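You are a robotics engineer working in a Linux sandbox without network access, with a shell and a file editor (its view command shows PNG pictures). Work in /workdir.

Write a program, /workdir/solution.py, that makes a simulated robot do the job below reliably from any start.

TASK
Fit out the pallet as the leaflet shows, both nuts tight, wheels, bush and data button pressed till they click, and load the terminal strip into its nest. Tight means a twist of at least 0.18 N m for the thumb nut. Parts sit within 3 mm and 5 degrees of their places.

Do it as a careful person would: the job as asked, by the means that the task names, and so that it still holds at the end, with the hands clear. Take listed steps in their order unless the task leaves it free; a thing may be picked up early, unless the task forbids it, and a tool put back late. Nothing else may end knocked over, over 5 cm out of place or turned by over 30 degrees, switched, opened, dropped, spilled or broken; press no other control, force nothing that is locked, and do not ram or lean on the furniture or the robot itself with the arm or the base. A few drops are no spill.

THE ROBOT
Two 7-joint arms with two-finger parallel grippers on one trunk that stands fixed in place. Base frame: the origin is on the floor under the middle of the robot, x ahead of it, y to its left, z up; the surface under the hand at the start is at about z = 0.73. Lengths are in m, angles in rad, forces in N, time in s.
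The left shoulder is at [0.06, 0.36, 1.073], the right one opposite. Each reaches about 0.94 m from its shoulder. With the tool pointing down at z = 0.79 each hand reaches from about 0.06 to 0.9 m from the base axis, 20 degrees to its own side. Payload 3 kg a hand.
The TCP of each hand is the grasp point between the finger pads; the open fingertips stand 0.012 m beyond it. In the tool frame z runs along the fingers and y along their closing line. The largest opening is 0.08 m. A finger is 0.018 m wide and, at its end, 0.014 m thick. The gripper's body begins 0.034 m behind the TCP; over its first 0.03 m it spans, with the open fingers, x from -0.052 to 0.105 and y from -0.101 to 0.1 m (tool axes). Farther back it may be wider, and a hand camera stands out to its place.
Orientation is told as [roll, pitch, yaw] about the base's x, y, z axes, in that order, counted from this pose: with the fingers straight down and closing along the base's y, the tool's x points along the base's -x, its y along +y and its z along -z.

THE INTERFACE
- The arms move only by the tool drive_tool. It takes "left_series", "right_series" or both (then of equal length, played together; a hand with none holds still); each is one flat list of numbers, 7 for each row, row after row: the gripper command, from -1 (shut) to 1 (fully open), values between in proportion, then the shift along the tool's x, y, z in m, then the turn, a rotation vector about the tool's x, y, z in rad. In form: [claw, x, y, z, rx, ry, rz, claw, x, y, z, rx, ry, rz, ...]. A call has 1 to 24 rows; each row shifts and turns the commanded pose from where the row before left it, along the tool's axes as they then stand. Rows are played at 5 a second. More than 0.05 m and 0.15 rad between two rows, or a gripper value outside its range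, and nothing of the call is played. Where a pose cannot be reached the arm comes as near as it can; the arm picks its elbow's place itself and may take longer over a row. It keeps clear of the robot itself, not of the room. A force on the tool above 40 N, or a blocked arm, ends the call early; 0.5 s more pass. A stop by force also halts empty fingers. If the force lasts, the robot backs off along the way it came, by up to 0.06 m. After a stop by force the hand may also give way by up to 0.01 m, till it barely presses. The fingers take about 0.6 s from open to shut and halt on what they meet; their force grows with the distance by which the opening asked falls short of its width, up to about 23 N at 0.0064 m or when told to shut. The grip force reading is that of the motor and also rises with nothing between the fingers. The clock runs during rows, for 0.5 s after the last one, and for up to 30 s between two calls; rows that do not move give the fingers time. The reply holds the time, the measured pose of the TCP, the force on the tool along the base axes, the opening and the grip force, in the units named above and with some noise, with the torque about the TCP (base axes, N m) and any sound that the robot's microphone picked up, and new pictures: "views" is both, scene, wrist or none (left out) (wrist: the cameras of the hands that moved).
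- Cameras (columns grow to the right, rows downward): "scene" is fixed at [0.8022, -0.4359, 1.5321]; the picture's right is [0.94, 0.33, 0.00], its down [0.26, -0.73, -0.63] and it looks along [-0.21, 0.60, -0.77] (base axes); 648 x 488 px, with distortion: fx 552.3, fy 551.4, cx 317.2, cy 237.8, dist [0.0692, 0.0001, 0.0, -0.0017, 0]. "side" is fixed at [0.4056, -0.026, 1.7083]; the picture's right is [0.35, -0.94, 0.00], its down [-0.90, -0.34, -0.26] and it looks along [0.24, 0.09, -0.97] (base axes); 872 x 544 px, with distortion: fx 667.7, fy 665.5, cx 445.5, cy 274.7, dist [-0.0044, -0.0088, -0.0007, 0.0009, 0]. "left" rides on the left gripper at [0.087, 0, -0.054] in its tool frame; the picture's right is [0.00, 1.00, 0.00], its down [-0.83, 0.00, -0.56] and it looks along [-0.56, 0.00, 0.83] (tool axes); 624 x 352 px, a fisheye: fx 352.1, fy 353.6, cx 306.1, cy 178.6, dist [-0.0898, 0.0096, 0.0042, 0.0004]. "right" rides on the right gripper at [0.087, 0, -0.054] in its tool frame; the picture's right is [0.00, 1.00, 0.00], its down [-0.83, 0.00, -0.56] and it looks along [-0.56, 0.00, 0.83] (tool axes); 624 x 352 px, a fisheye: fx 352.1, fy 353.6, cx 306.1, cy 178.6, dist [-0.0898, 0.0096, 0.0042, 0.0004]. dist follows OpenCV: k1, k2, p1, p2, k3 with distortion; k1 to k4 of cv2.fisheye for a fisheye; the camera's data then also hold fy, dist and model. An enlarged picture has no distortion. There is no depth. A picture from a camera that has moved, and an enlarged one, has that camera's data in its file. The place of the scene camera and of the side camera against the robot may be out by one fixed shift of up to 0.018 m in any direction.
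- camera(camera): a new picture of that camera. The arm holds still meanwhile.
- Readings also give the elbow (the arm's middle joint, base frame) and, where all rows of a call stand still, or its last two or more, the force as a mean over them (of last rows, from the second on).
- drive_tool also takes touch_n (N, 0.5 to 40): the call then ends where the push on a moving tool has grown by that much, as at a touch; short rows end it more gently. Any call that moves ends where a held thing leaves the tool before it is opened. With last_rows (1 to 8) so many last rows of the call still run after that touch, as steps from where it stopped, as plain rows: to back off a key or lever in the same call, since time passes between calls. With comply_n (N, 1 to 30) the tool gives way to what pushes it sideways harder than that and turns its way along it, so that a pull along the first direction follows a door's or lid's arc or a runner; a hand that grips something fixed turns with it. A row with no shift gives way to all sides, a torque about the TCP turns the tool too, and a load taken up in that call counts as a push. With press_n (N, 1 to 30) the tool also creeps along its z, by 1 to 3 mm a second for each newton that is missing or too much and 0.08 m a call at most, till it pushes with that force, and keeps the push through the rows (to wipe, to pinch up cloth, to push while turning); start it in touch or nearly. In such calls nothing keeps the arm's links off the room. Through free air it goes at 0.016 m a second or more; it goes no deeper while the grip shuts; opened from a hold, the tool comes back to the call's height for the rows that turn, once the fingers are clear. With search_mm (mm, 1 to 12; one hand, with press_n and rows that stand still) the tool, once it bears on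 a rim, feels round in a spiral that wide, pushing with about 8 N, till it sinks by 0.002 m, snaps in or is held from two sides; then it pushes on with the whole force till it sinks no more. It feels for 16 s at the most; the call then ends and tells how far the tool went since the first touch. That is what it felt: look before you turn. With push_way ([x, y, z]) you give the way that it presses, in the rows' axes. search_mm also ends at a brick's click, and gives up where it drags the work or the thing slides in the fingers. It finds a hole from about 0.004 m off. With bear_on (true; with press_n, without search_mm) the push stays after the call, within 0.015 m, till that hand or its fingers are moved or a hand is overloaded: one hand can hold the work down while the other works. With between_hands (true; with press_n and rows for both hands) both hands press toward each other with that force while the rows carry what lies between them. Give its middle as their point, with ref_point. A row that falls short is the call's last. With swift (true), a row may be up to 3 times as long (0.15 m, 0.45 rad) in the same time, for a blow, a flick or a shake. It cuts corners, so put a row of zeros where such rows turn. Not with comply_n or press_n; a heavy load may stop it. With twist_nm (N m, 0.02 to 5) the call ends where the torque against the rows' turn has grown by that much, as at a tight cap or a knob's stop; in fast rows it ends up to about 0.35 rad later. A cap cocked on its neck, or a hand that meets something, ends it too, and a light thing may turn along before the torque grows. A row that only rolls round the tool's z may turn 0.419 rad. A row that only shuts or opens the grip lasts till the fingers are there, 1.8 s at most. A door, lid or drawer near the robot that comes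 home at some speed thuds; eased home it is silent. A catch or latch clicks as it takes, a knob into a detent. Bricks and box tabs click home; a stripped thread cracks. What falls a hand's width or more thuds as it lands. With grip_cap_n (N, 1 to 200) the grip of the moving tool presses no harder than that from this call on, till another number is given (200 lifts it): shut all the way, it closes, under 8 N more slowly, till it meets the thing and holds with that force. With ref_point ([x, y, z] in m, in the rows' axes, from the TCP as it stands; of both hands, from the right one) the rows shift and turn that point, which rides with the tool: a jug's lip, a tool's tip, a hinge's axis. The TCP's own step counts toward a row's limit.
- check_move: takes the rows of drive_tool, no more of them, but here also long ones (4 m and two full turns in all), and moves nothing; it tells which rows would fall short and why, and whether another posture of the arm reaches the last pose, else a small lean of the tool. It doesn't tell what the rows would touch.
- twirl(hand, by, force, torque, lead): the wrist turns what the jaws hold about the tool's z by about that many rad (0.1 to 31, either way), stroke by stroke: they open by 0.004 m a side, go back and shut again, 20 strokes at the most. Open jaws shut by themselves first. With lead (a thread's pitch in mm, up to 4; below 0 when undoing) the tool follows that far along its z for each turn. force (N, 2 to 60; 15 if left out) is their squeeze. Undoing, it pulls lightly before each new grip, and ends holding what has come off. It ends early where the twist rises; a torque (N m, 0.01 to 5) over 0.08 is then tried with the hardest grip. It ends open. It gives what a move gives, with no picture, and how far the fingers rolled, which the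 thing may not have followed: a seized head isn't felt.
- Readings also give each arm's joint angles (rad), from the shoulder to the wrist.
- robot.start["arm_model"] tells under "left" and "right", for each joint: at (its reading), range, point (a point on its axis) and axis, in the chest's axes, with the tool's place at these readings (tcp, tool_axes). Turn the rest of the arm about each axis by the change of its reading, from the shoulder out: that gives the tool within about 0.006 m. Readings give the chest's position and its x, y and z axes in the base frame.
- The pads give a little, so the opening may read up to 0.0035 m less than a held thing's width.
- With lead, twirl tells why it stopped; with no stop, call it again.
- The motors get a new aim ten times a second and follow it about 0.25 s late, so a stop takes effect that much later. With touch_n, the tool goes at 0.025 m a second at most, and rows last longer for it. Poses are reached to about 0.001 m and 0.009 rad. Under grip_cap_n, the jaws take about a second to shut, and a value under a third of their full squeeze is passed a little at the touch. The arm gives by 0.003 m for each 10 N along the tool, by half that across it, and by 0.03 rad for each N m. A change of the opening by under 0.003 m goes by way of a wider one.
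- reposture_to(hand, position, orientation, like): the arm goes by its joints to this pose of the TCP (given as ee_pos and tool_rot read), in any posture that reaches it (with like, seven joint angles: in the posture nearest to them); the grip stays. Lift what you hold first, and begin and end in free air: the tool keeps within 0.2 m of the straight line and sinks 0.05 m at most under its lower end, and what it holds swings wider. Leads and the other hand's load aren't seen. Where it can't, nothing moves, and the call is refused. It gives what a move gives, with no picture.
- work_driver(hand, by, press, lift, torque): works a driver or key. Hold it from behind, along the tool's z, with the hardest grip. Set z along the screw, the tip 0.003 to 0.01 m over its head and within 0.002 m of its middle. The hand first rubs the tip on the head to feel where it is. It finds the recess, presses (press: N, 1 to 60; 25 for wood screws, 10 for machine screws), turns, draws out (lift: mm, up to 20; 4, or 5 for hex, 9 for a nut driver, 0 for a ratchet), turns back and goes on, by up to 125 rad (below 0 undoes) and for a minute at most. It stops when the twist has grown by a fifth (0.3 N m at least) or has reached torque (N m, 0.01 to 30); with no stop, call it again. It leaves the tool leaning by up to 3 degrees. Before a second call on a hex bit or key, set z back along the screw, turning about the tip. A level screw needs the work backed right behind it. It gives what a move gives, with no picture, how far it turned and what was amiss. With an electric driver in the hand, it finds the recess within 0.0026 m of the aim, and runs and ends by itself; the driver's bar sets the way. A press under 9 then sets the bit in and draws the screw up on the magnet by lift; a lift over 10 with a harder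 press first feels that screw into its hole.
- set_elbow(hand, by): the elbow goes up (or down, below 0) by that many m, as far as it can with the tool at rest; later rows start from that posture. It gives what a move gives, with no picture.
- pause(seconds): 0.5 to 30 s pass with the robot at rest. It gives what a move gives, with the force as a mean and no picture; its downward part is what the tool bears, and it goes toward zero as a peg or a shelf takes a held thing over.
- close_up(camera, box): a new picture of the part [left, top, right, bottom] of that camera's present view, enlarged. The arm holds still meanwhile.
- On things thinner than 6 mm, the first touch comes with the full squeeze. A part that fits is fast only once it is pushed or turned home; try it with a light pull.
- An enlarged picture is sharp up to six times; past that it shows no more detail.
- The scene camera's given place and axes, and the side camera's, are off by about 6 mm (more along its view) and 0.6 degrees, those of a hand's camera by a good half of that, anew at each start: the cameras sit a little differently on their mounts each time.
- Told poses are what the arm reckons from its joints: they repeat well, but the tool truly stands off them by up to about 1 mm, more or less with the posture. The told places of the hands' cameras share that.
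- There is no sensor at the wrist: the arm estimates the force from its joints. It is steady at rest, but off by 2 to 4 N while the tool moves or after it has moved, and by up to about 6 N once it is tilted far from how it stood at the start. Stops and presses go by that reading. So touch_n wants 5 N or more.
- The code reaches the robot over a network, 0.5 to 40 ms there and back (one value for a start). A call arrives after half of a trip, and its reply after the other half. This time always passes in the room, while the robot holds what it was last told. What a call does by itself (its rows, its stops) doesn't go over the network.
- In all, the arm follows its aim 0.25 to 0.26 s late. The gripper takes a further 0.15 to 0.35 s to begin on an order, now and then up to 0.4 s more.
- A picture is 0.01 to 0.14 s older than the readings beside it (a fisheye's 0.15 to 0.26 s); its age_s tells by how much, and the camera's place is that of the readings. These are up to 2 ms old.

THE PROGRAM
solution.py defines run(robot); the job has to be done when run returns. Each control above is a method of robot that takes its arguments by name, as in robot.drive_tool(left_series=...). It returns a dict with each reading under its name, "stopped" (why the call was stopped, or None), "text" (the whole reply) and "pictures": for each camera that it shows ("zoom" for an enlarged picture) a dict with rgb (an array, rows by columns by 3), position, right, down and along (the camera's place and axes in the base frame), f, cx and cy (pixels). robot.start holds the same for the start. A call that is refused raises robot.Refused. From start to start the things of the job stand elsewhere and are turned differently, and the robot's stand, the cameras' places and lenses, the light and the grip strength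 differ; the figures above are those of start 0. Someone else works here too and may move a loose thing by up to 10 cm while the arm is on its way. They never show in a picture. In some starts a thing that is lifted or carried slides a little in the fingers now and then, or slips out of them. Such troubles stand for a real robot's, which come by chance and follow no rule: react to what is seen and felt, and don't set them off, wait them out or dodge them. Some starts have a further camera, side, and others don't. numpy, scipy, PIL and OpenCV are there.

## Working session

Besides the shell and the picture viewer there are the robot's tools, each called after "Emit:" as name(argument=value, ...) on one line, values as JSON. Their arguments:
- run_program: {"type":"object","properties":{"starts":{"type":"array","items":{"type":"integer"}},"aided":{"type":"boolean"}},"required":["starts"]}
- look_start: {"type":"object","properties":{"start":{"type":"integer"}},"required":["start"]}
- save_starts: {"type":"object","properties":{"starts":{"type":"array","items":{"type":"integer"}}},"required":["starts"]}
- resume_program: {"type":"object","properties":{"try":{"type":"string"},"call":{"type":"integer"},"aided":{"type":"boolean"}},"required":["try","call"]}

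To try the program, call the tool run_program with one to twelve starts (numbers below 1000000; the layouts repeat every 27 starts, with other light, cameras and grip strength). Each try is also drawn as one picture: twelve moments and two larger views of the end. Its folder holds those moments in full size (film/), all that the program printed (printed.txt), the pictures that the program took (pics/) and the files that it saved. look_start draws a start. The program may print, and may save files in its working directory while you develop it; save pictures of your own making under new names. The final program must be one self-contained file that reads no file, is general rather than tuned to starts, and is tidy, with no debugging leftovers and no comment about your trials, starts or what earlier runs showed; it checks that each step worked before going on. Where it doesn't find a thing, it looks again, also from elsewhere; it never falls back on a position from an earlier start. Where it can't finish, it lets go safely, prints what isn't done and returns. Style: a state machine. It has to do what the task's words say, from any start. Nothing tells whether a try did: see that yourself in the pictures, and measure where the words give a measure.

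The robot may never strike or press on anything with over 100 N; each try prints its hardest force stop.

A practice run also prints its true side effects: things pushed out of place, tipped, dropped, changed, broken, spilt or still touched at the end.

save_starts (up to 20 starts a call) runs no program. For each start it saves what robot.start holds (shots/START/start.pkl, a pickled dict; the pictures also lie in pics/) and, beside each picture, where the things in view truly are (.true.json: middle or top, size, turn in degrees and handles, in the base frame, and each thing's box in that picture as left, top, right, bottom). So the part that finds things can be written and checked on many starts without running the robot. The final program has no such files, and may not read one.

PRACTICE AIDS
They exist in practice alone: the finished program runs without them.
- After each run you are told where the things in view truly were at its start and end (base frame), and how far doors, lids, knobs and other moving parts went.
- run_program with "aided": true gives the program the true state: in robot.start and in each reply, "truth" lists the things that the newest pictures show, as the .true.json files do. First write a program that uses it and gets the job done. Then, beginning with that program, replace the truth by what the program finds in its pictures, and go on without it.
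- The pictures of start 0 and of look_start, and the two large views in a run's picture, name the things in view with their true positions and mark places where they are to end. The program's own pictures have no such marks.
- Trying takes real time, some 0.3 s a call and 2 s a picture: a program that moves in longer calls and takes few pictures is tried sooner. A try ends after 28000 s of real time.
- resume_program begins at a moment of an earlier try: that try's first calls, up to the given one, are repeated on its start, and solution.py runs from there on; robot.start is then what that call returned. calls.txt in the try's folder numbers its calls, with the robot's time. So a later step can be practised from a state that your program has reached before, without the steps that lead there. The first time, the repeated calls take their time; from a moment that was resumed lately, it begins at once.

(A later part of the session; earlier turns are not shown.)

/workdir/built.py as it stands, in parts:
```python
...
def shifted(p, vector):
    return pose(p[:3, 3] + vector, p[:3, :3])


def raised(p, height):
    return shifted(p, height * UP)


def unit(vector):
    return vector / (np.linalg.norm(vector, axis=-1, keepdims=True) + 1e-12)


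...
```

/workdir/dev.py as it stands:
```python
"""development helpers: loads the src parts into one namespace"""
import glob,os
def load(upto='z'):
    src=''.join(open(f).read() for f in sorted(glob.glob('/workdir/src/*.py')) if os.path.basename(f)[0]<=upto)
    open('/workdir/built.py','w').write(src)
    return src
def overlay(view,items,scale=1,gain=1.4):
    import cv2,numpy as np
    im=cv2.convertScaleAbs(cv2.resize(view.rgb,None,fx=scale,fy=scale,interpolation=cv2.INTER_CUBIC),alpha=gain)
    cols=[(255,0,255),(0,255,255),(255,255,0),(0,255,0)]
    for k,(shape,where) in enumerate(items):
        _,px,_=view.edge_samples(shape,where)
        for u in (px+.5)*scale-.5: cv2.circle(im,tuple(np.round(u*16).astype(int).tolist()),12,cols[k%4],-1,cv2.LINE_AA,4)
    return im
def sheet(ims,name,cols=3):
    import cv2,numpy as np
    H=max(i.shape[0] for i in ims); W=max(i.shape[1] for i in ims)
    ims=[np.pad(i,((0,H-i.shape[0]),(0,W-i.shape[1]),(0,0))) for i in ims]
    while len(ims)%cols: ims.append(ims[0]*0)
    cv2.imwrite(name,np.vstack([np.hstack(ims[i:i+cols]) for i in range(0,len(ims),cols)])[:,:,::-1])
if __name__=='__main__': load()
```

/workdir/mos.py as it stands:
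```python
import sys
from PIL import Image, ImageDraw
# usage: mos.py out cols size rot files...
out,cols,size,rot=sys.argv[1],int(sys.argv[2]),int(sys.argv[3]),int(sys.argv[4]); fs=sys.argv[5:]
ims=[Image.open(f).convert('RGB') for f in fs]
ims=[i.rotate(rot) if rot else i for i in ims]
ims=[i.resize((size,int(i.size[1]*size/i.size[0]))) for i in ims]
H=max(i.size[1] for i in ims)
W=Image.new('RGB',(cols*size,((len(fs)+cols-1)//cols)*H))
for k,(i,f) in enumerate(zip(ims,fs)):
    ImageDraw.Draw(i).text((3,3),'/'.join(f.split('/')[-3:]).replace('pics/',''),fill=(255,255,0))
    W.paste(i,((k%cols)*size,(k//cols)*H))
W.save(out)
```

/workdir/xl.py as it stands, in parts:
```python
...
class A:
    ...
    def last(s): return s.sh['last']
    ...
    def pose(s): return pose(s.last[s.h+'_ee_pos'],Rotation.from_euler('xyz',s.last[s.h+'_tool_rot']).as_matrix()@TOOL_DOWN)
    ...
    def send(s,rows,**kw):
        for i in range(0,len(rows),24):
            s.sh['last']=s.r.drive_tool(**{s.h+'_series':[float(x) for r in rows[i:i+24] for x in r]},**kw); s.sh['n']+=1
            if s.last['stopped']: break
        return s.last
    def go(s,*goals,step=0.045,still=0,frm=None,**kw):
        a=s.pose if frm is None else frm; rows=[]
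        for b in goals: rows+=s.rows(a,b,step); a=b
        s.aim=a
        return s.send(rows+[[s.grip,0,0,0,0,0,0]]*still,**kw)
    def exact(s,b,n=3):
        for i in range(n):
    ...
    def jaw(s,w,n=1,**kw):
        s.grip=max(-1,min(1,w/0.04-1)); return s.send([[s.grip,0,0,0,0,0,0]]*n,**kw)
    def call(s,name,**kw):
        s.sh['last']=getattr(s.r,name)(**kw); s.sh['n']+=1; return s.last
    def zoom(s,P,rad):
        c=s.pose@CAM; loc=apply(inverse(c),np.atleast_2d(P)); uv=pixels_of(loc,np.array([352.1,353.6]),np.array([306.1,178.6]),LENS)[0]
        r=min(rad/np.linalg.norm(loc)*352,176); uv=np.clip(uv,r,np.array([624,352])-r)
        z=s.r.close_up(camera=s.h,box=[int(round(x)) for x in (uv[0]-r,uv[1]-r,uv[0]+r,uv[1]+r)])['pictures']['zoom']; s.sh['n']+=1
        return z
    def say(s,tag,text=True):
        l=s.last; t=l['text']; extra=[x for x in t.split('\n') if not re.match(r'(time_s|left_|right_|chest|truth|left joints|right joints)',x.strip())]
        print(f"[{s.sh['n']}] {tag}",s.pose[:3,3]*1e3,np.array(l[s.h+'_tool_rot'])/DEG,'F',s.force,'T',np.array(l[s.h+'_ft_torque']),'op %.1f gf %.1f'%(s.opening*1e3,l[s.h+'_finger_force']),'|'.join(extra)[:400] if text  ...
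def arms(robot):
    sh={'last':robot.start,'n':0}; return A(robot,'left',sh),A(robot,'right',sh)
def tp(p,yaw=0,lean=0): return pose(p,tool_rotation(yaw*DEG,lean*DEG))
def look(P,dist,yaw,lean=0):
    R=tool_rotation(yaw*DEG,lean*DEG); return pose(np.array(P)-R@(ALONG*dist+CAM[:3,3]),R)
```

Emit:
run_program(starts=[0], aided=true)

```text
start 0: the program ran to its end; ended at 88 s after 55 calls; force stops 0; side effects: none; picture: runs/010_start0/film.png
truly, at the start (base frame, m): steel dowel middle [0.63, 0.145, 0.758], turned -90.0 degrees; steel dowel middle [0.695, 0.145, 0.758], turned -90.0 degrees; nest block middle [0.78, 0.215, 0.748], turned -90.0 degrees; sensor flag middle [0.7, -0.13, 0.757], turned -90.0 degrees; terminal strip middle [0.77, -0.144, 0.748], turned -17.0 degrees; corner wheel middle [0.867, 0.344, 0.736], turned 55.0 degrees; corner wheel middle [0.694, 0.405, 0.736], turned -44.0 degrees; corner wheel middle [0.607, 0.403, 0.736], turned 102.0 degrees; corner wheel middle [0.562, 0.181, 0.742], turned 148.0 degrees; thumb nut middle [0.659, -0.153, 0.747], turned 78.0 degrees; thumb nut middle [0.554, -0.008, 0.738], turned 100.0 degrees; index bush middle [0.622, -0.051, 0.75], turned 171.0 degrees; data button middle [0.604, -0.204, 0.75], turned 3.0 degrees; blue hose plug middle [0.682, -0.424, 0.747], turned -112.0 degrees; red hose plug middle [0.727, -0.424, 0.747], turned -112.0 degrees; pallet kit board middle [0.7, 0.01, 0.741], turned -90.0 degrees
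truly, at the end (base frame, m): steel dowel middle [0.63, 0.145, 0.758], turned -90.0 degrees; steel dowel middle [0.695, 0.145, 0.758], turned -90.0 degrees; nest block middle [0.78, 0.215, 0.748], turned -90.0 degrees; sensor flag middle [0.7, -0.13, 0.757], turned -90.0 degrees; terminal strip middle [0.77, -0.144, 0.748], turned -17.0 degrees; corner wheel middle [0.867, 0.344, 0.736], turned 55.0 degrees; corner wheel middle [0.694, 0.405, 0.736], turned -44.0 degrees; corner wheel middle [0.607, 0.403, 0.736], turned 102.0 degrees; corner wheel middle [0.562, 0.181, 0.742], turned 148.0 degrees; thumb nut middle [0.659, -0.153, 0.747], turned 78.0 degrees; thumb nut middle [0.554, -0.008, 0.738], turned 100.0 degrees; index bush middle [0.622, -0.051, 0.75], turned 171.0 degrees; data button middle [0.604, -0.204, 0.75], turned 3.0 degrees; pallet kit board middle [0.7, 0.01, 0.741], turned -90.0 degrees; pallet plate middle [0.74, 0.01, 0.763], turned -90.0 degrees; pallet leaflet middle [0.934, 0.01, 0.863], turned -90.0 degrees
0.1   0.    0.    0.11  0.11 -0.13] [-1.4  0.5  1.2]
 corr [ 0.1  -0.3  -0.3  -0.23 -0.29  0.33] [-1.   1.5  1.3]
 corr [-0.2   0.5  -0.1   0.    0.11 -0.01] [-0.8  0.9  2.2]
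 on [-0.2   0.4   0.3   0.    0.11 -0.01] [-0.7  1.   2.4]
hover [-0.9  -0.2   0.2  -0.23 -0.11  0.11] [-0.5 -0.5 -0.2]
down [ 0.5   0.    0.3  -0.11 -0.11 -0.  ] [-0.8  0.7  2.6]
 still [ 0.3   0.    0.4  -0.11 -0.11 -0.  ] [-0.9  0.5  2.2]
 still [ 0.3   0.    0.4  -0.11 -0.11 -0.  ] [-0.9  0.2  1.9]
slow down [ 0.2  -0.3   0.2  -0.11 -0.11 -0.  ] [-1.   0.6  1.6]
 still [ 0.2  -0.3   0.4  -0.11 -0.11 -0.  ] [-0.7  0.5  1.6]
from [0.02, 0, 0] [ 0.1   0.1   0.7  -0.11 -0.11 -0.  ] [-0.3 -0.1  1.1]
 still [ 0.1   0.1   0.4  -0.11 -0.11 -0.  ] [-0.5  0.3  0.4]
from [0, 0.02, 0] [ 0.1  -0.2  -0.2  -0.11  0.    0.  ] [-0.2  0.1  0.7]
 still [ 0.3   0.1   0.   -0.11 -0.11 -0.  ] [-0.2  0.   0.3]
from [0, -0.02, 0] [ 0.2  -0.9   0.1  -0.11 -0.11 -0.11] [-0.5 -0.5  1.4]
 still [-0.7  -0.2  -0.1  -0.11 -0.11 -0.  ] [-0.6  0.   1. ]
dither [-0.3  -0.5   0.1  -0.    0.17  0.11] [-1.2  0.4  2.5]
down [-0.4   0.1   0.3  -0.    0.17  0.11] [-1.1 -0.7  2.1]
 corr [ 0.4   0.2   0.   -0.    0.17  0.11] [-1.4  0.8  1.9]
 corr [ 0.2  -0.2  -0.1   0.11 -0.29  0.11] [-1.2 -0.3  1.3]
 corr [-0.5  -0.1  -0.4   0.    0.11 -0.4 ] [-0.8 -0.3  0.7]
 on [-0.1  -0.1  -0.1   0.    0.11 -0.4 ] [-0.8 -0.2  1. ]
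hover [ 0.2  -0.6  -0.2   0.28 -0.04 -0.03] [-0.9  0.6  0.8]
down [-0.1  -0.1  -0.5   0.2   0.04  0.08] [-1.   0.5  1.5]
 still [-0.1  -0.1  -0.3   0.16  0.    0.08] [-1.3  0.6  1. ]
 still [-0.1  -0.1  -0.4   0.16  0.    0.08] [-1.2  0.4  0.9]
slow down [ 0.    0.   -0.1   0.2   0.04  0.08] [-1.2  0.5  2. ]
 still [0.   0.1  0.   0.16 0.   0.08] [-0.8  0.6  1.8]
from [0.02, 0, 0] [ 0.8   0.7  -0.3   0.16  0.    0.19] [-0.7  0.8  1.7]
 still [ 0.6   0.3  -0.2   0.12  0.04  0.08] [-1.2  0.8  1.8]
from [0, 0.02, 0] [ 0.    0.   -0.7   0.16  0.08  0.08] [-1.2  0.5  1.7]
 still [-0.3   0.1  -0.4   0.12  0.04  0.08] [-1.5  0.3  1.6]
from [0, -0.02, 0] [0.3  0.6  0.   0.12 0.04 0.08] [-0.8 -0.2  1.4]
 still [ 0.2   0.2  -0.1   0.12  0.04  0.08] [-0.5 -0.5  1.7]
dither [ 0.2  -0.2   0.    0.    0.    0.08] [-0.6  0.6  1.3]
down [ 0.3   0.   -0.5   0.    0.    0.08] [-0.6 -0.8  1.8]
 corr [ 0.1  -0.    0.4   0.    0.    0.02] [-1.  -0.5  1.9]
 corr [0.   0.1  0.3  0.   0.   0.02] [-0.7 -0.2  2.3]
 corr [-0.4   0.5  -1.    0.    0.    0.02] [-1.1 -0.2  2.8]
 on [-0.1   0.4  -0.7   0.    0.    0.02] [-0.8 -0.5  2.7]
```

```bash
cd /workdir; cat $(ls -d runs/* | tail -1)/printed.txt
```

```text
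hover [ 0.2  -0.1   0.4  -0.11 -0.06 -0.18] [-1.1  1.2  1.1]
down [-0.1   0.    0.2  -0.11 -0.11 -0.13] [-1.4  0.   1.9]
 still [-0.1   0.1   0.3  -0.11 -0.11 -0.13] [-1.   0.   1.5]
 still [-0.1   0.1   0.2  -0.11 -0.11 -0.13] [-1.   0.   1.2]
slow down [-0.1   0.1   1.1  -0.11 -0.11 -0.13] [0.2 0.  2.5]
 still [-0.1   0.1   0.9  -0.11 -0.11 -0.13] [ 0.  -0.1  2. ]
from [0.02, 0, 0] [ 0.4  -0.1   0.3  -0.11 -0.17 -0.13] [-0.5  0.1  1.4]
 still [ 0.5  -0.3   0.5  -0.11 -0.11 -0.13] [-0.7  0.1  0.9]
from [0, 0.02, 0] [-0.4  -0.8   0.2  -0.11 -0.11 -0.13] [0.4 0.9 0.8]
 still [-0.2   0.    0.2  -0.11 -0.11 -0.13] [0.1 0.9 0.6]
from [0, -0.02, 0] [ 0.2   0.1   0.5  -0.11 -0.11 -0.13] [-1.1  0.2  2.4]
 still [ 0.1   0.3   0.5  -0.11 -0.11 -0.13] [-1.1  0.   2.4]
dither [ 0.   -0.2  -0.3   0.11  0.11 -0.13] [-1.   1.3  1.4]
down [ 0.    0.    0.2   0.11  0.11 -0.13] [-1.1  0.5  2.1]
 corr [ 0.1   0.    0.    0.11  0.11 -0.13] [-1.4  0.5  1.2]
 corr [ 0.1  -0.3  -0.3  -0.23 -0.29  0.33] [-1.   1.5  1.3]
 corr [-0.2   0.5  -0.1   0.    0.11 -0.01] [-0.8  0.9  2.2]
 on [-0.2   0.4   0.3   0.    0.11 -0.01] [-0.7  1.   2.4]
hover [-0.9  -0.2   0.2  -0.23 -0.11  0.11] [-0.5 -0.5 -0.2]
down [ 0.5   0.    0.3  -0.11 -0.11 -0.  ] [-0.8  0.7  2.6]
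 still [ 0.3   0.    0.4  -0.11 -0.11 -0.  ] [-0.9  0.5  2.2]
 still [ 0.3   0.    0.4  -0.11 -0.11 -0.  ] [-0.9  0.2  1.9]
slow down [ 0.2  -0.3   0.2  -0.11 -0.11 -0.  ] [-1.   0.6  1.6]
 still [ 0.2  -0.3   0.4  -0.11 -0.11 -0.  ] [-0.7  0.5  1.6]
from [0.02, 0, 0] [ 0.1   0.1   0.7  -0.11 -0.11 -0.  ] [-0.3 -0.1  1.1]
 still [ 0.1   0.1   0.4  -0.11 -0.11 -0.  ] [-0.5  0.3  0.4]
from [0, 0.02, 0] [ 0.1  -0.2  -0.2  -0.11  0.    0.  ] [-0.2  0.1  0.7]
 still [ 0.3   0.1   0.   -0.11 -0.11 -0.  ] [-0.2  0.   0.3]
from [0, -0.02, 0] [ 0.2  -0.9   0.1  -0.11 -0.11 -0.11] [-0.5 -0.5  1.4]
 still [-0.7  -0.2  -0.1  -0.11 -0.11 -0.  ] [-0.6  0.   1. ]
dither [-0.3  -0.5   0.1  -0.    0.17  0.11] [-1.2  0.4  2.5]
down [-0.4   0.1   0.3  -0.    0.17  0.11] [-1.1 -0.7  2.1]
 corr [ 0.4   0.2   0.   -0.    0.17  0.11] [-1.4  0.8  1.9]
 corr [ 0.2  -0.2  -0.1   0.11 -0.29  0.11] [-1.2 -0.3  1.3]
 corr [-0.5  -0.1  -0.4   0.    0.11 -0.4 ] [-0.8 -0.3  0.7]
 on [-0.1  -0.1  -0.1   0.    0.11 -0.4 ] [-0.8 -0.2  1. ]
hover [ 0.2  -0.6  -0.2   0.28 -0.04 -0.03] [-0.9  0.6  0.8]
down [-0.1  -0.1  -0.5   0.2   0.04  0.08] [-1.   0.5  1.5]
 still [-0.1  -0.1  -0.3   0.16  0.    0.08] [-1.3  0.6  1. ]
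 still [-0.1  -0.1  -0.4   0.16  0.    0.08] [-1.2  0.4  0.9]
slow down [ 0.    0.   -0.1   0.2   0.04  0.08] [-1.2  0.5  2. ]
 still [0.   0.1  0.   0.16 0.   0.08] [-0.8  0.6  1.8]
from [0.02, 0, 0] [ 0.8   0.7  -0.3   0.16  0.    0.19] [-0.7  0.8  1.7]
 still [ 0.6   0.3  -0.2   0.12  0.04  0.08] [-1.2  0.8  1.8]
from [0, 0.02, 0] [ 0.    0.   -0.7   0.16  0.08  0.08] [-1.2  0.5  1.7]
 still [-0.3   0.1  -0.4   0.12  0.04  0.08] [-1.5  0.3  1.6]
from [0, -0.02, 0] [0.3  0.6  0.   0.12 0.04 0.08] [-0.8 -0.2  1.4]
 still [ 0.2   0.2  -0.1   0.12  0.04  0.08] [-0.5 -0.5  1.7]
dither [ 0.2  -0.2   0.    0.    0.    0.08] [-0.6  0.6  1.3]
down [ 0.3   0.   -0.5   0.    0.    0.08] [-0.6 -0.8  1.8]
 corr [ 0.1  -0.    0.4   0.    0.    0.02] [-1.  -0.5  1.9]
 corr [0.   0.1  0.3  0.   0.   0.02] [-0.7 -0.2  2.3]
 corr [-0.4   0.5  -1.    0.    0.    0.02] [-1.1 -0.2  2.8]
 on [-0.1   0.4  -0.7   0.    0.    0.02] [-0.8 -0.5  2.7]
```

```bash
cd /workdir; python - <<'EOF'
s=open('xl.py').read()
s=s.replace("a=s.pose if frm is None else frm; rows=[]","a=s.aim if frm is None else frm; rows=[]; a0=a")
s=s.replace("""        return s.send(rows+[[s.grip,0,0,0,0,0,0]]*still,**kw)
""","""        r=s.send(rows+[[s.grip,0,0,0,0,0,0]]*still,**kw)
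        if r['stopped'] or 'press_n' in kw or 'comply_n' in kw:
            if "row's line" in (r['stopped'] or '') and len(goals)==1:
                u=unit(a[:3,3]-a0[:3,3]); s.aim=shifted(a,u*((s.pose[:3,3]-a[:3,3])@u))
            else: s.aim=s.pose
        return r
    def press(s,n,rows=4,**kw):
        r=s.send([[s.grip,0,0,0,0,0,0]]*rows,press_n=n,**kw); s.aim=s.pose; return r
    def pick(s,g,w,up=0.06):
        s.grip=min(1,(w+0.016)/0.04-1); s.go(raised(s.aim,max(0,0.85-s.aim[2,3])),raised(g,0.08),g); s.jaw(0); s.say('shut'); s.go(raised(g,up))
    def release(s,extra=0.008,up=0.06):
        s.jaw(s.opening+extra); s.go(raised(s.aim,up))
    def truth(s,*names):
        s.jaw(s.grip*0.04+0.04,views='scene')
        for t in s.last['truth']:
            if any(n in t['name'] for n in names): print('   T',t['name'],t['centre'],t['yaw'],t['tilt'],t['foot_top_z'],{k:v for k,v in t.items() if k not in('name','centre','size','yaw','tilt','foot_top_z','box')})
""")
s=s.replace("""s.sh['last']=getattr(s.r,name)(**kw); s.sh['n']+=1; return s.last""","""s.sh['last']=getattr(s.r,name)(**kw); s.sh['n']+=1; s.aim=s.pose; return s.last""")
open('xl.py','w').write(s)
EOF
cat > solution.py <<'EOF'
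import sys; sys.path.insert(0,'/workdir')
from xl import *
def run(robot):
    L,R=arms(robot); P=np.array([0.74,0.01,0.757])
    R.go(tp([0.4,-0.45,1.05]))
    for x,y in ((0.695,0.03),(0.63,-0.03)):
        L.pick(tp([x,0.145,0.771],-90),0.008)
        t=tp(P+[0.0185,y,0.031],-90)
        L.go(raised(t,0.04),raised(t,0.004)); L.go(raised(t,-0.015),step=0.004,touch_n=6); L.say('dowel in'); L.release()
    L.pick(tp([0.78,0.215,0.754],-90),0.056,0.08); L.jaw(0,3); L.say('nest up')
    L.zoom(L.pose[:3,3],0.1)
    t=tp(P+[0,0,0.014],-90)
    L.go(raised(t,0.06),raised(t,0.034),still=3); L.zoom(L.pose[:3,3],0.1); L.go(raised(t,-0.005),step=0.005,touch_n=8); L.say('nest in'); L.release()
    L.truth('nest','dowel')
    L.pick(tp([0.554,-0.008,0.748],0),0.026,0.1);L.jaw(0,3); L.zoom(L.pose[:3,3],0.035)
    t=tp(P+[0,0.062,0.030+0.018],0)
    L.go(raised(t,0.04),raised(t,0.004),still=3); L.zoom(L.pose[:3,3]-[0,0,0.01],0.035); L.go(raised(t,-0.02),step=0.003,touch_n=6); L.say('nut on'); L.zoom(L.pose[:3,3]-[0,0,0.01],0.035)
    L.truth('nut')
    for i in range(4):
        L.call('twirl',hand='left',by=12.5,lead=1.0,force=15,torque=0.25); L.say('twirl'); print(L.last['time_s']); L.grip=L.opening/0.04-1; L.truth('nut'); L.zoom(L.pose[:3,3]-[0,0,0.01],0.035)
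EOF
```

```text
(no output)
```

Emit:
run_program(starts=[0], aided=true)

```text
start 0: the program ran to its end; ended at 265 s after 48 calls; force stops 1, the hardest at 40 N; side effects: none; picture: runs/011_start0/film.png
truly, at the start (base frame, m): steel dowel middle [0.63, 0.145, 0.758], turned -90.0 degrees; steel dowel middle [0.695, 0.145, 0.758], turned -90.0 degrees; nest block middle [0.78, 0.215, 0.748], turned -90.0 degrees; sensor flag middle [0.7, -0.13, 0.757], turned -90.0 degrees; terminal strip middle [0.77, -0.144, 0.748], turned -17.0 degrees; corner wheel middle [0.867, 0.344, 0.736], turned 55.0 degrees; corner wheel middle [0.694, 0.405, 0.736], turned -44.0 degrees; corner wheel middle [0.607, 0.403, 0.736], turned 102.0 degrees; corner wheel middle [0.562, 0.181, 0.742], turned 148.0 degrees; thumb nut middle [0.659, -0.153, 0.747], turned 78.0 degrees; thumb nut middle [0.554, -0.008, 0.738], turned 100.0 degrees; index bush middle [0.622, -0.051, 0.75], turned 171.0 degrees; data button middle [0.604, -0.204, 0.75], turned 3.0 degrees; blue hose plug middle [0.682, -0.424, 0.747], turned -112.0 degrees; red hose plug middle [0.727, -0.424, 0.747], turned -112.0 degrees; pallet kit board middle [0.7, 0.01, 0.741], turned -90.0 degrees
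truly, at the end (base frame, m): steel dowel middle [0.759, -0.02, 0.766], turned -90.0 degrees; steel dowel middle [0.758, 0.039, 0.766], turned -101.0 degrees; nest block middle [0.78, 0.215, 0.748], turned -90.0 degrees; sensor flag middle [0.7, -0.13, 0.757], turned -90.0 degrees; terminal strip middle [0.77, -0.144, 0.748], turned -17.0 degrees; corner wheel middle [0.867, 0.344, 0.736], turned 55.0 degrees; corner wheel middle [0.694, 0.405, 0.736], turned -44.0 degrees; corner wheel middle [0.607, 0.403, 0.736], turned 102.0 degrees; corner wheel middle [0.562, 0.181, 0.742], turned 148.0 degrees; thumb nut middle [0.659, -0.153, 0.747], turned 78.0 degrees; thumb nut middle [0.74, 0.071, 0.781], turned 102.0 degrees; index bush middle [0.622, -0.051, 0.75], turned 171.0 degrees; data button middle [0.604, -0.204, 0.75], turned 3.0 degrees; pallet plate middle [0.74, 0.009, 0.763], turned -90.0 degrees; pallet kit board middle [0.7, 0.01, 0.741], turned -90.0 degrees; pallet leaflet middle [0.942, 0.008, 0.863], turned -92.0 degrees
4] [ -0.4   -0.17 -90.01] F [-1.1  0.7  1.9] T [-0.03 -0.12  0.03] op 0.0 gf 16.2 stops so far: 1, the hardest at 40 N
[23] nest in [739.9   9.1 770.6] [ -0.4   -0.11 -90.01] F [-0.6  0.2  1.4] T [ 0.01 -0.15  0.03] op 0.0 gf 17.1 stops so far: 1, the hardest at 40 N|stopped in row 8 (left hand): the force on the tool changed by as much as was asked; the commanded pose now lies on the row's line, as far along as the tool got
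   T steel dowel [0.759, -0.02, 0.766] -90.0 0 [0.748, 0.784] {}
   T steel dowel [0.759, 0.04, 0.766] -90.0 0 [0.748, 0.784] {}
   T nest block [0.78, 0.215, 0.748] -90.0 0 [0.74, 0.756] {}
[28] shut [553.3  -8.4 748.7] [0.   0.4  0.23] F [-0.7  0.6  0.7] T [-0.04 -0.14 -0.02] op 25.0 gf 23.1 stops so far: 1, the hardest at 40 N
[34] nut on [739.9  71.9 798.9] [0.   0.29 0.23] F [-0.9  0.2  2.4] T [ 0.06 -0.14 -0.02] op 24.7 gf 23.4 stops so far: 1, the hardest at 40 N|stopped in row 5 (left hand): the force on the tool changed by as much as was asked; the commanded pose now lies on the row's line, as far along as the tool got
   T thumb nut [0.659, -0.153, 0.747] 78.0 0 [0.74, 0.755] {}
   T thumb nut [0.74, 0.072, 0.787] 103.0 0 [0.78, 0.795] {}
[37] twirl [739.7  71.5 796.7] [  -0.29   -0.97 -176.3 ] F [-0.1  0.4  2. ] T [ 0.03 -0.04 -0.05] op 38.9 gf 0.0 stops so far: 1, the hardest at 40 N|fingers rolled: 12.497|strokes: 5
91.0
   T thumb nut [0.659, -0.153, 0.747] 78.0 0 [0.74, 0.755] {}
   T thumb nut [0.74, 0.072, 0.785] 109.0 0 [0.778, 0.793] {}
[40] twirl [740.   70.9 796.7] [  -0.69   -0.8  -172.29] F [-1.  -0.3  1.5] T [ 0.05 -0.26  0.03] op 80.0 gf 0.0 stops so far: 1, the hardest at 40 N|fingers rolled: 12.497|strokes: 5
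156.8
   T thumb nut [0.659, -0.153, 0.747] 78.0 0 [0.74, 0.755] {}
   T thumb nut [0.74, 0.071, 0.784] 113.0 0 [0.776, 0.791] {}
[43] twirl [740.2  71.  798.1] [  -1.09   -0.69 -168.68] F [-1.6  0.5  1.6] T [ 0.05 -0.34 -0.13] op 39.6 gf 0.1 stops so far: 1, the hardest at 40 N|fingers rolled: 12.497|strokes: 5
210.0
   T thumb nut [0.659, -0.153, 0.747] 78.0 0 [0.74, 0.755] {}
   T thumb nut [0.74, 0.071, 0.782] 119.0 0 [0.774, 0.789] {}
[46] twirl [740.1  70.8 798.7] [ -0.97   1.09 -95.8 ] F [-1.2  0.1  1.7] T [ 0.11 -0.26 -0.12] op 38.5 gf 0.1 stops so far: 1, the hardest at 40 N|fingers rolled: 7.575|strokes: 5|stopped: the twist at the wrist rose to the torque asked for
264.4
   T thumb nut [0.659, -0.153, 0.747] 78.0 0 [0.74, 0.755] {}
   T thumb nut [0.74, 0.071, 0.781] 102.0 0 [0.774, 0.789] {}
```

```bash
cd /workdir; d=$(ls -d runs/* | tail -1); cat $d/printed.txt; python mos.py v/a.png 5 380 0 $d/pics/*zoom.png
```

```text
[3] shut [695.3 145.  771.9] [ -0.11  -0.11 -90.01] F [-0.3  0.4  0.3] T [-0.12 -0.11 -0.03] op 7.2 gf 23.4 
[6] dowel in [759.   39.8 779.8] [ -0.11  -0.11 -90.01] F [-0.5 -0.2  2.4] T [ 0.12 -0.16  0.07] op 7.2 gf 23.1 stopped in row 5 (left hand): the force on the tool changed by as much as was asked; the commanded pose now lies on the row's line, as far along as the tool got
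[10] shut [630.3 144.1 771.1] [  0.11   0.   -90.01] F [-1.3  0.5  1.2] T [-0.03 -0.17  0.05] op 7.2 gf 23.0 
[13] dowel in [758.9 -20.4 779.2] [  0.11   0.   -90.01] F [-1.5  0.4  1.9] T [ 0.03 -0.3   0.07] op 7.2 gf 23.3 stopped in row 5 (left hand): the force on the tool changed by as much as was asked; the commanded pose now lies on the row's line, as far along as the tool got
[17] shut [780.8 216.4 768.7] [  0.11   0.   -90.01] F [-0.6  1.4  0.9] T [-0.13 -0.09  0.01] op 0.0 gf 16.7 stops so far: 1, the hardest at 40 N
[19] nest up [780.5 214.5 834.4] [ -0.4   -0.17 -90.01] F [-1.1  0.7  1.9] T [-0.03 -0.12  0.03] op 0.0 gf 16.2 stops so far: 1, the hardest at 40 N
[23] nest in [739.9   9.1 770.6] [ -0.4   -0.11 -90.01] F [-0.6  0.2  1.4] T [ 0.01 -0.15  0.03] op 0.0 gf 17.1 stops so far: 1, the hardest at 40 N|stopped in row 8 (left hand): the force on the tool changed by as much as was asked; the commanded pose now lies on the row's line, as far along as the tool got
   T steel dowel [0.759, -0.02, 0.766] -90.0 0 [0.748, 0.784] {}
   T steel dowel [0.759, 0.04, 0.766] -90.0 0 [0.748, 0.784] {}
   T nest block [0.78, 0.215, 0.748] -90.0 0 [0.74, 0.756] {}
[28] shut [553.3  -8.4 748.7] [0.   0.4  0.23] F [-0.7  0.6  0.7] T [-0.04 -0.14 -0.02] op 25.0 gf 23.1 stops so far: 1, the hardest at 40 N
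[34] nut on [739.9  71.9 798.9] [0.   0.29 0.23] F [-0.9  0.2  2.4] T [ 0.06 -0.14 -0.02] op 24.7 gf 23.4 stops so far: 1, the hardest at 40 N|stopped in row 5 (left hand): the force on the tool changed by as much as was asked; the commanded pose now lies on the row's line, as far along as the tool got
   T thumb nut [0.659, -0.153, 0.747] 78.0 0 [0.74, 0.755] {}
   T thumb nut [0.74, 0.072, 0.787] 103.0 0 [0.78, 0.795] {}
[37] twirl [739.7  71.5 796.7] [  -0.29   -0.97 -176.3 ] F [-0.1  0.4  2. ] T [ 0.03 -0.04 -0.05] op 38.9 gf 0.0 stops so far: 1, the hardest at 40 N|fingers rolled: 12.497|strokes: 5
91.0
   T thumb nut [0.659, -0.153, 0.747] 78.0 0 [0.74, 0.755] {}
   T thumb nut [0.74, 0.072, 0.785] 109.0 0 [0.778, 0.793] {}
[40] twirl [740.   70.9 796.7] [  -0.69   -0.8  -172.29] F [-1.  -0.3  1.5] T [ 0.05 -0.26  0.03] op 80.0 gf 0.0 stops so far: 1, the hardest at 40 N|fingers rolled: 12.497|strokes: 5
156.8
   T thumb nut [0.659, -0.153, 0.747] 78.0 0 [0.74, 0.755] {}
   T thumb nut [0.74, 0.071, 0.784] 113.0 0 [0.776, 0.791] {}
[43] twirl [740.2  71.  798.1] [  -1.09   -0.69 -168.68] F [-1.6  0.5  1.6] T [ 0.05 -0.34 -0.13] op 39.6 gf 0.1 stops so far: 1, the hardest at 40 N|fingers rolled: 12.497|strokes: 5
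210.0
   T thumb nut [0.659, -0.153, 0.747] 78.0 0 [0.74, 0.755] {}
   T thumb nut [0.74, 0.071, 0.782] 119.0 0 [0.774, 0.789] {}
[46] twirl [740.1  70.8 798.7] [ -0.97   1.09 -95.8 ] F [-1.2  0.1  1.7] T [ 0.11 -0.26 -0.12] op 38.5 gf 0.1 stops so far: 1, the hardest at 40 N|fingers rolled: 7.575|strokes: 5|stopped: the twist at the wrist rose to the torque asked for
264.4
   T thumb nut [0.659, -0.153, 0.747] 78.0 0 [0.74, 0.755] {}
   T thumb nut [0.74, 0.071, 0.781] 102.0 0 [0.774, 0.789] {}
```

View /workdir/v/a.png

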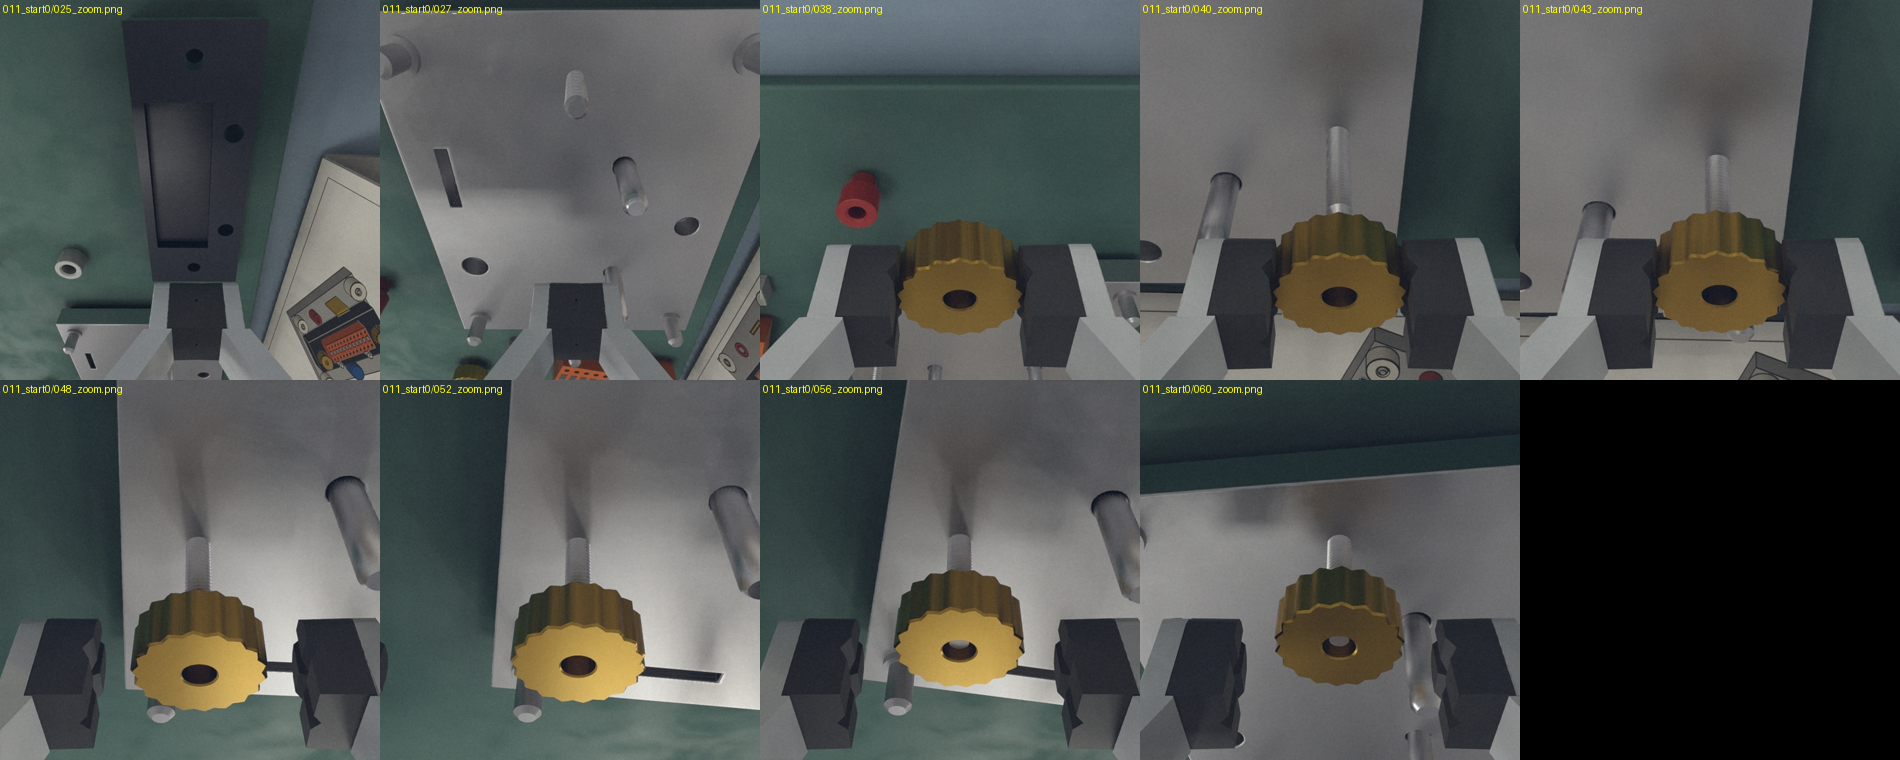

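```bash
cd /workdir; d=$(ls -d runs/* | tail -1); ls $d/film; sed -n 12,22p $d/calls.txt | cut -c1-200; python -c "
import json,glob
for s in (0,3,4):
  for f in glob.glob(f'shots/{s}/pics/*.true.json'):
    for t in json.load(open(f))['things']:
        if 'leaf' in t['name'] or 'plate' in t['name']: print(s,t)
"
```

```text
00_0s.png
01_11s.png
02_17s.png
03_28s.png
04_37s.png
05_49s.png
06_50s.png
07_92s.png
08_158s.png
09_211s.png
10_264s.png
11_265s.png
12 19.6 s drive_tool
13 21.2 s drive_tool
14 22.3 s drive_tool
15 23.3 s drive_tool
16 25.8 s drive_tool
17 27.5 s drive_tool
18 28.4 s drive_tool
19 29.6 s drive_tool
20 29.6 s close_up
21 31.9 s drive_tool
22 31.9 s close_up
3 {'name': 'pallet plate', 'centre': [0.79, 0.06, 0.763], 'size': [0.162, 0.132, 0.047], 'yaw': -90.0, 'tilt': 0, 'foot_top_z': [0.74, 0.787], 'box': [417, 303, 565, 383]}
3 {'name': 'pallet plate', 'centre': [0.79, 0.06, 0.763], 'size': [0.162, 0.132, 0.047], 'yaw': -90.0, 'tilt': 0, 'foot_top_z': [0.74, 0.787], 'box': [307, 228, 378, 299]}
3 {'name': 'pallet plate', 'centre': [0.79, 0.06, 0.763], 'size': [0.162, 0.132, 0.047], 'yaw': -90.0, 'tilt': 0, 'foot_top_z': [0.74, 0.787], 'box': [380, 209, 509, 295]}
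3 {'name': 'pallet plate', 'centre': [0.79, 0.06, 0.763], 'size': [0.162, 0.132, 0.047], 'yaw': -90.0, 'tilt': 0, 'foot_top_z': [0.74, 0.787], 'box': [111, 226, 217, 296]}
```

View /workdir/runs/011_start0/film.png

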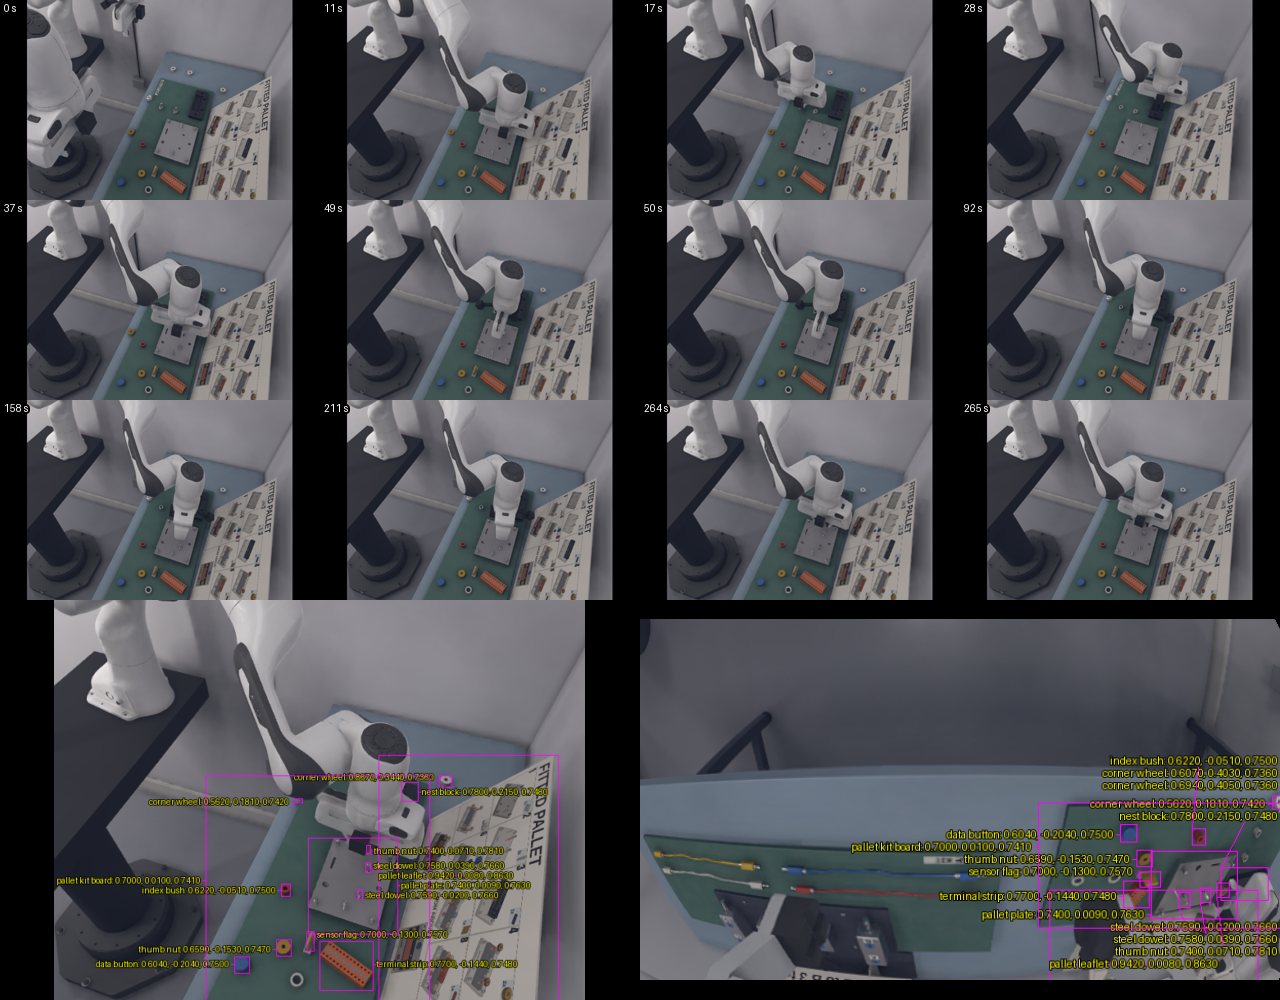

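```bash
cd /workdir; sed -i 's/left joints|right joints)/left joints|right joints|stops so far)/; s/t\[.foot_top_z.\],{k/t["foot_top_z"],t["size"],{k/' xl.py; cat > solution.py <<'EOF'
import sys; sys.path.insert(0,'/workdir')
from xl import *
def run(robot):
    L,R=arms(robot); P=np.array([0.74,0.01,0.757])
    L.truth('leaf','plate')
    L.jaw(0.072)
    for x,y in ((0.78,0.215),(0.785,0.18),(0.79,0.18),(0.80,0.18)):
        g=tp([x,y,0.754],-90)
        L.go(raised(L.aim,0.03),raised(g,0.08),raised(g,0.05)); L.go(g,step=0.004,touch_n=5); L.say('touch'); L.truth('leaf')
    L.go(raised(L.aim,0.1),look([0.84,0.2,0.76],0.3,-90,0),still=4)
    z=L.zoom([0.86,0.2,0.78],0.12); pickle.dump(z,open('z.pkl','wb'))
EOF
```

```text
(no output)
```

Emit:
resume_program(try="runs/011_start0", call=15, aided=true)

```text
start 0: the program ran to its end; ended at 49 s after 16 calls; force stops 0; side effects: none; picture: runs/012_start0/film.png
truly, at the start (base frame, m): steel dowel middle [0.63, 0.145, 0.758], turned -90.0 degrees; steel dowel middle [0.695, 0.145, 0.758], turned -90.0 degrees; nest block middle [0.78, 0.215, 0.748], turned -90.0 degrees; sensor flag middle [0.7, -0.13, 0.757], turned -90.0 degrees; terminal strip middle [0.77, -0.144, 0.748], turned -17.0 degrees; corner wheel middle [0.867, 0.344, 0.736], turned 55.0 degrees; corner wheel middle [0.694, 0.405, 0.736], turned -44.0 degrees; corner wheel middle [0.607, 0.403, 0.736], turned 102.0 degrees; corner wheel middle [0.562, 0.181, 0.742], turned 148.0 degrees; thumb nut middle [0.659, -0.153, 0.747], turned 78.0 degrees; thumb nut middle [0.554, -0.008, 0.738], turned 100.0 degrees; index bush middle [0.622, -0.051, 0.75], turned 171.0 degrees; data button middle [0.604, -0.204, 0.75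], turned 3.0 degrees; blue hose plug middle [0.682, -0.424, 0.747], turned -112.0 degrees; red hose plug middle [0.727, -0.424, 0.747], turned -112.0 degrees; pallet kit board middle [0.7, 0.01, 0.741], turned -90.0 degrees
truly, at the end (base frame, m): steel dowel middle [0.759, -0.02, 0.766], turned -90.0 degrees; steel dowel middle [0.759, 0.04, 0.766], turned -90.0 degrees; nest block middle [0.78, 0.215, 0.748], turned -90.0 degrees; sensor flag middle [0.7, -0.13, 0.757], turned -90.0 degrees; terminal strip middle [0.77, -0.144, 0.748], turned -17.0 degrees; corner wheel middle [0.867, 0.344, 0.736], turned 55.0 degrees; corner wheel middle [0.694, 0.405, 0.736], turned -44.0 degrees; corner wheel middle [0.607, 0.403, 0.736], turned 102.0 degrees; corner wheel middle [0.562, 0.181, 0.742], turned 148.0 degrees; thumb nut middle [0.659, -0.153, 0.747], turned 78.0 degrees; thumb nut middle [0.554, -0.008, 0.738], turned 100.0 degrees; index bush middle [0.622, -0.051, 0.75], turned 171.0 degrees; data button middle [0.604, -0.204, 0.75], turned 3.0 degrees; pallet leaflet middle [0.944, 0.008, 0.863], turned -92.0 degrees; pallet plate middle [0.74, 0.01, 0.763], turned -90.0 degrees; pallet kit board middle [0.7, 0.01, 0.741], turned -90.0 degrees
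   T pallet plate [0.74, 0.01, 0.763] -90.0 0 [0.74, 0.787] [0.162, 0.132, 0.047] {}
   T pallet leaflet [0.934, 0.01, 0.863] -90.0 0 [0.73, 0.995] [0.42, 0.193, 0.265] {}
[4] touch [780.3 214.9 764. ] [  0.11   0.   -90.01] F [-0.4  0.7  2.4] T [ 0.02 -0.15  0.02] op 72.2 gf 0.1 stopped in row 13 (left hand): the force on the tool changed by as much as was asked; the commanded pose now lies on the row's line, as far along as the tool got
   T pallet leaflet [0.936, 0.01, 0.863] -91.0 0 [0.73, 0.995] [0.42, 0.193, 0.265] {}
[7] touch [785.4 179.9 763.5] [  0.11   0.   -90.01] F [-1.8  0.   0.8] T [ 0.01 -0.29  0.13] op 72.2 gf 0.0 stopped in row 13 (left hand): the force on the tool changed by as much as was asked; the commanded pose now lies on the row's line, as far along as the tool got
   T pallet leaflet [0.939, 0.009, 0.863] -91.0 0 [0.73, 0.995] [0.42, 0.193, 0.265] {}
[10] touch [790.  180.1 768.4] [  0.     0.   -90.01] F [-0.6 -0.1  1.5] T [ 0.01 -0.22 -0.03] op 72.2 gf 0.1 stopped in row 12 (left hand): the force on the tool changed by as much as was asked; the commanded pose now lies on the row's line, as far along as the tool got
   T pallet leaflet [0.939, 0.009, 0.863] -91.0 0 [0.73, 0.995] [0.42, 0.193, 0.265] {}
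[13] touch [800.  179.8 772.8] [  0.11   0.   -90.01] F [-0.2  0.1  0.1] T [ 0.09 -0.22 -0.03] op 72.2 gf 0.0 stopped in row 10 (left hand): the force on the tool changed by as much as was asked; the commanded pose now lies on the row's line, as far along as the tool got
   T pallet leaflet [0.944, 0.008, 0.863] -92.0 0 [0.73, 0.995] [0.42, 0.193, 0.265] {}
```

```bash
cd /workdir; d=$(ls -d runs/* | tail -1); cat $d/printed.txt; python mos.py v/a.png 2 620 0 $d/pics/*zoom.png
```

```text
   T pallet plate [0.74, 0.01, 0.763] -90.0 0 [0.74, 0.787] [0.162, 0.132, 0.047] {}
   T pallet leaflet [0.934, 0.01, 0.863] -90.0 0 [0.73, 0.995] [0.42, 0.193, 0.265] {}
[4] touch [780.3 214.9 764. ] [  0.11   0.   -90.01] F [-0.4  0.7  2.4] T [ 0.02 -0.15  0.02] op 72.2 gf 0.1 stopped in row 13 (left hand): the force on the tool changed by as much as was asked; the commanded pose now lies on the row's line, as far along as the tool got
   T pallet leaflet [0.936, 0.01, 0.863] -91.0 0 [0.73, 0.995] [0.42, 0.193, 0.265] {}
[7] touch [785.4 179.9 763.5] [  0.11   0.   -90.01] F [-1.8  0.   0.8] T [ 0.01 -0.29  0.13] op 72.2 gf 0.0 stopped in row 13 (left hand): the force on the tool changed by as much as was asked; the commanded pose now lies on the row's line, as far along as the tool got
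   T pallet leaflet [0.939, 0.009, 0.863] -91.0 0 [0.73, 0.995] [0.42, 0.193, 0.265] {}
[10] touch [790.  180.1 768.4] [  0.     0.   -90.01] F [-0.6 -0.1  1.5] T [ 0.01 -0.22 -0.03] op 72.2 gf 0.1 stopped in row 12 (left hand): the force on the tool changed by as much as was asked; the commanded pose now lies on the row's line, as far along as the tool got
   T pallet leaflet [0.939, 0.009, 0.863] -91.0 0 [0.73, 0.995] [0.42, 0.193, 0.265] {}
[13] touch [800.  179.8 772.8] [  0.11   0.   -90.01] F [-0.2  0.1  0.1] T [ 0.09 -0.22 -0.03] op 72.2 gf 0.0 stopped in row 10 (left hand): the force on the tool changed by as much as was asked; the commanded pose now lies on the row's line, as far along as the tool got
   T pallet leaflet [0.944, 0.008, 0.863] -92.0 0 [0.73, 0.995] [0.42, 0.193, 0.265] {}
```

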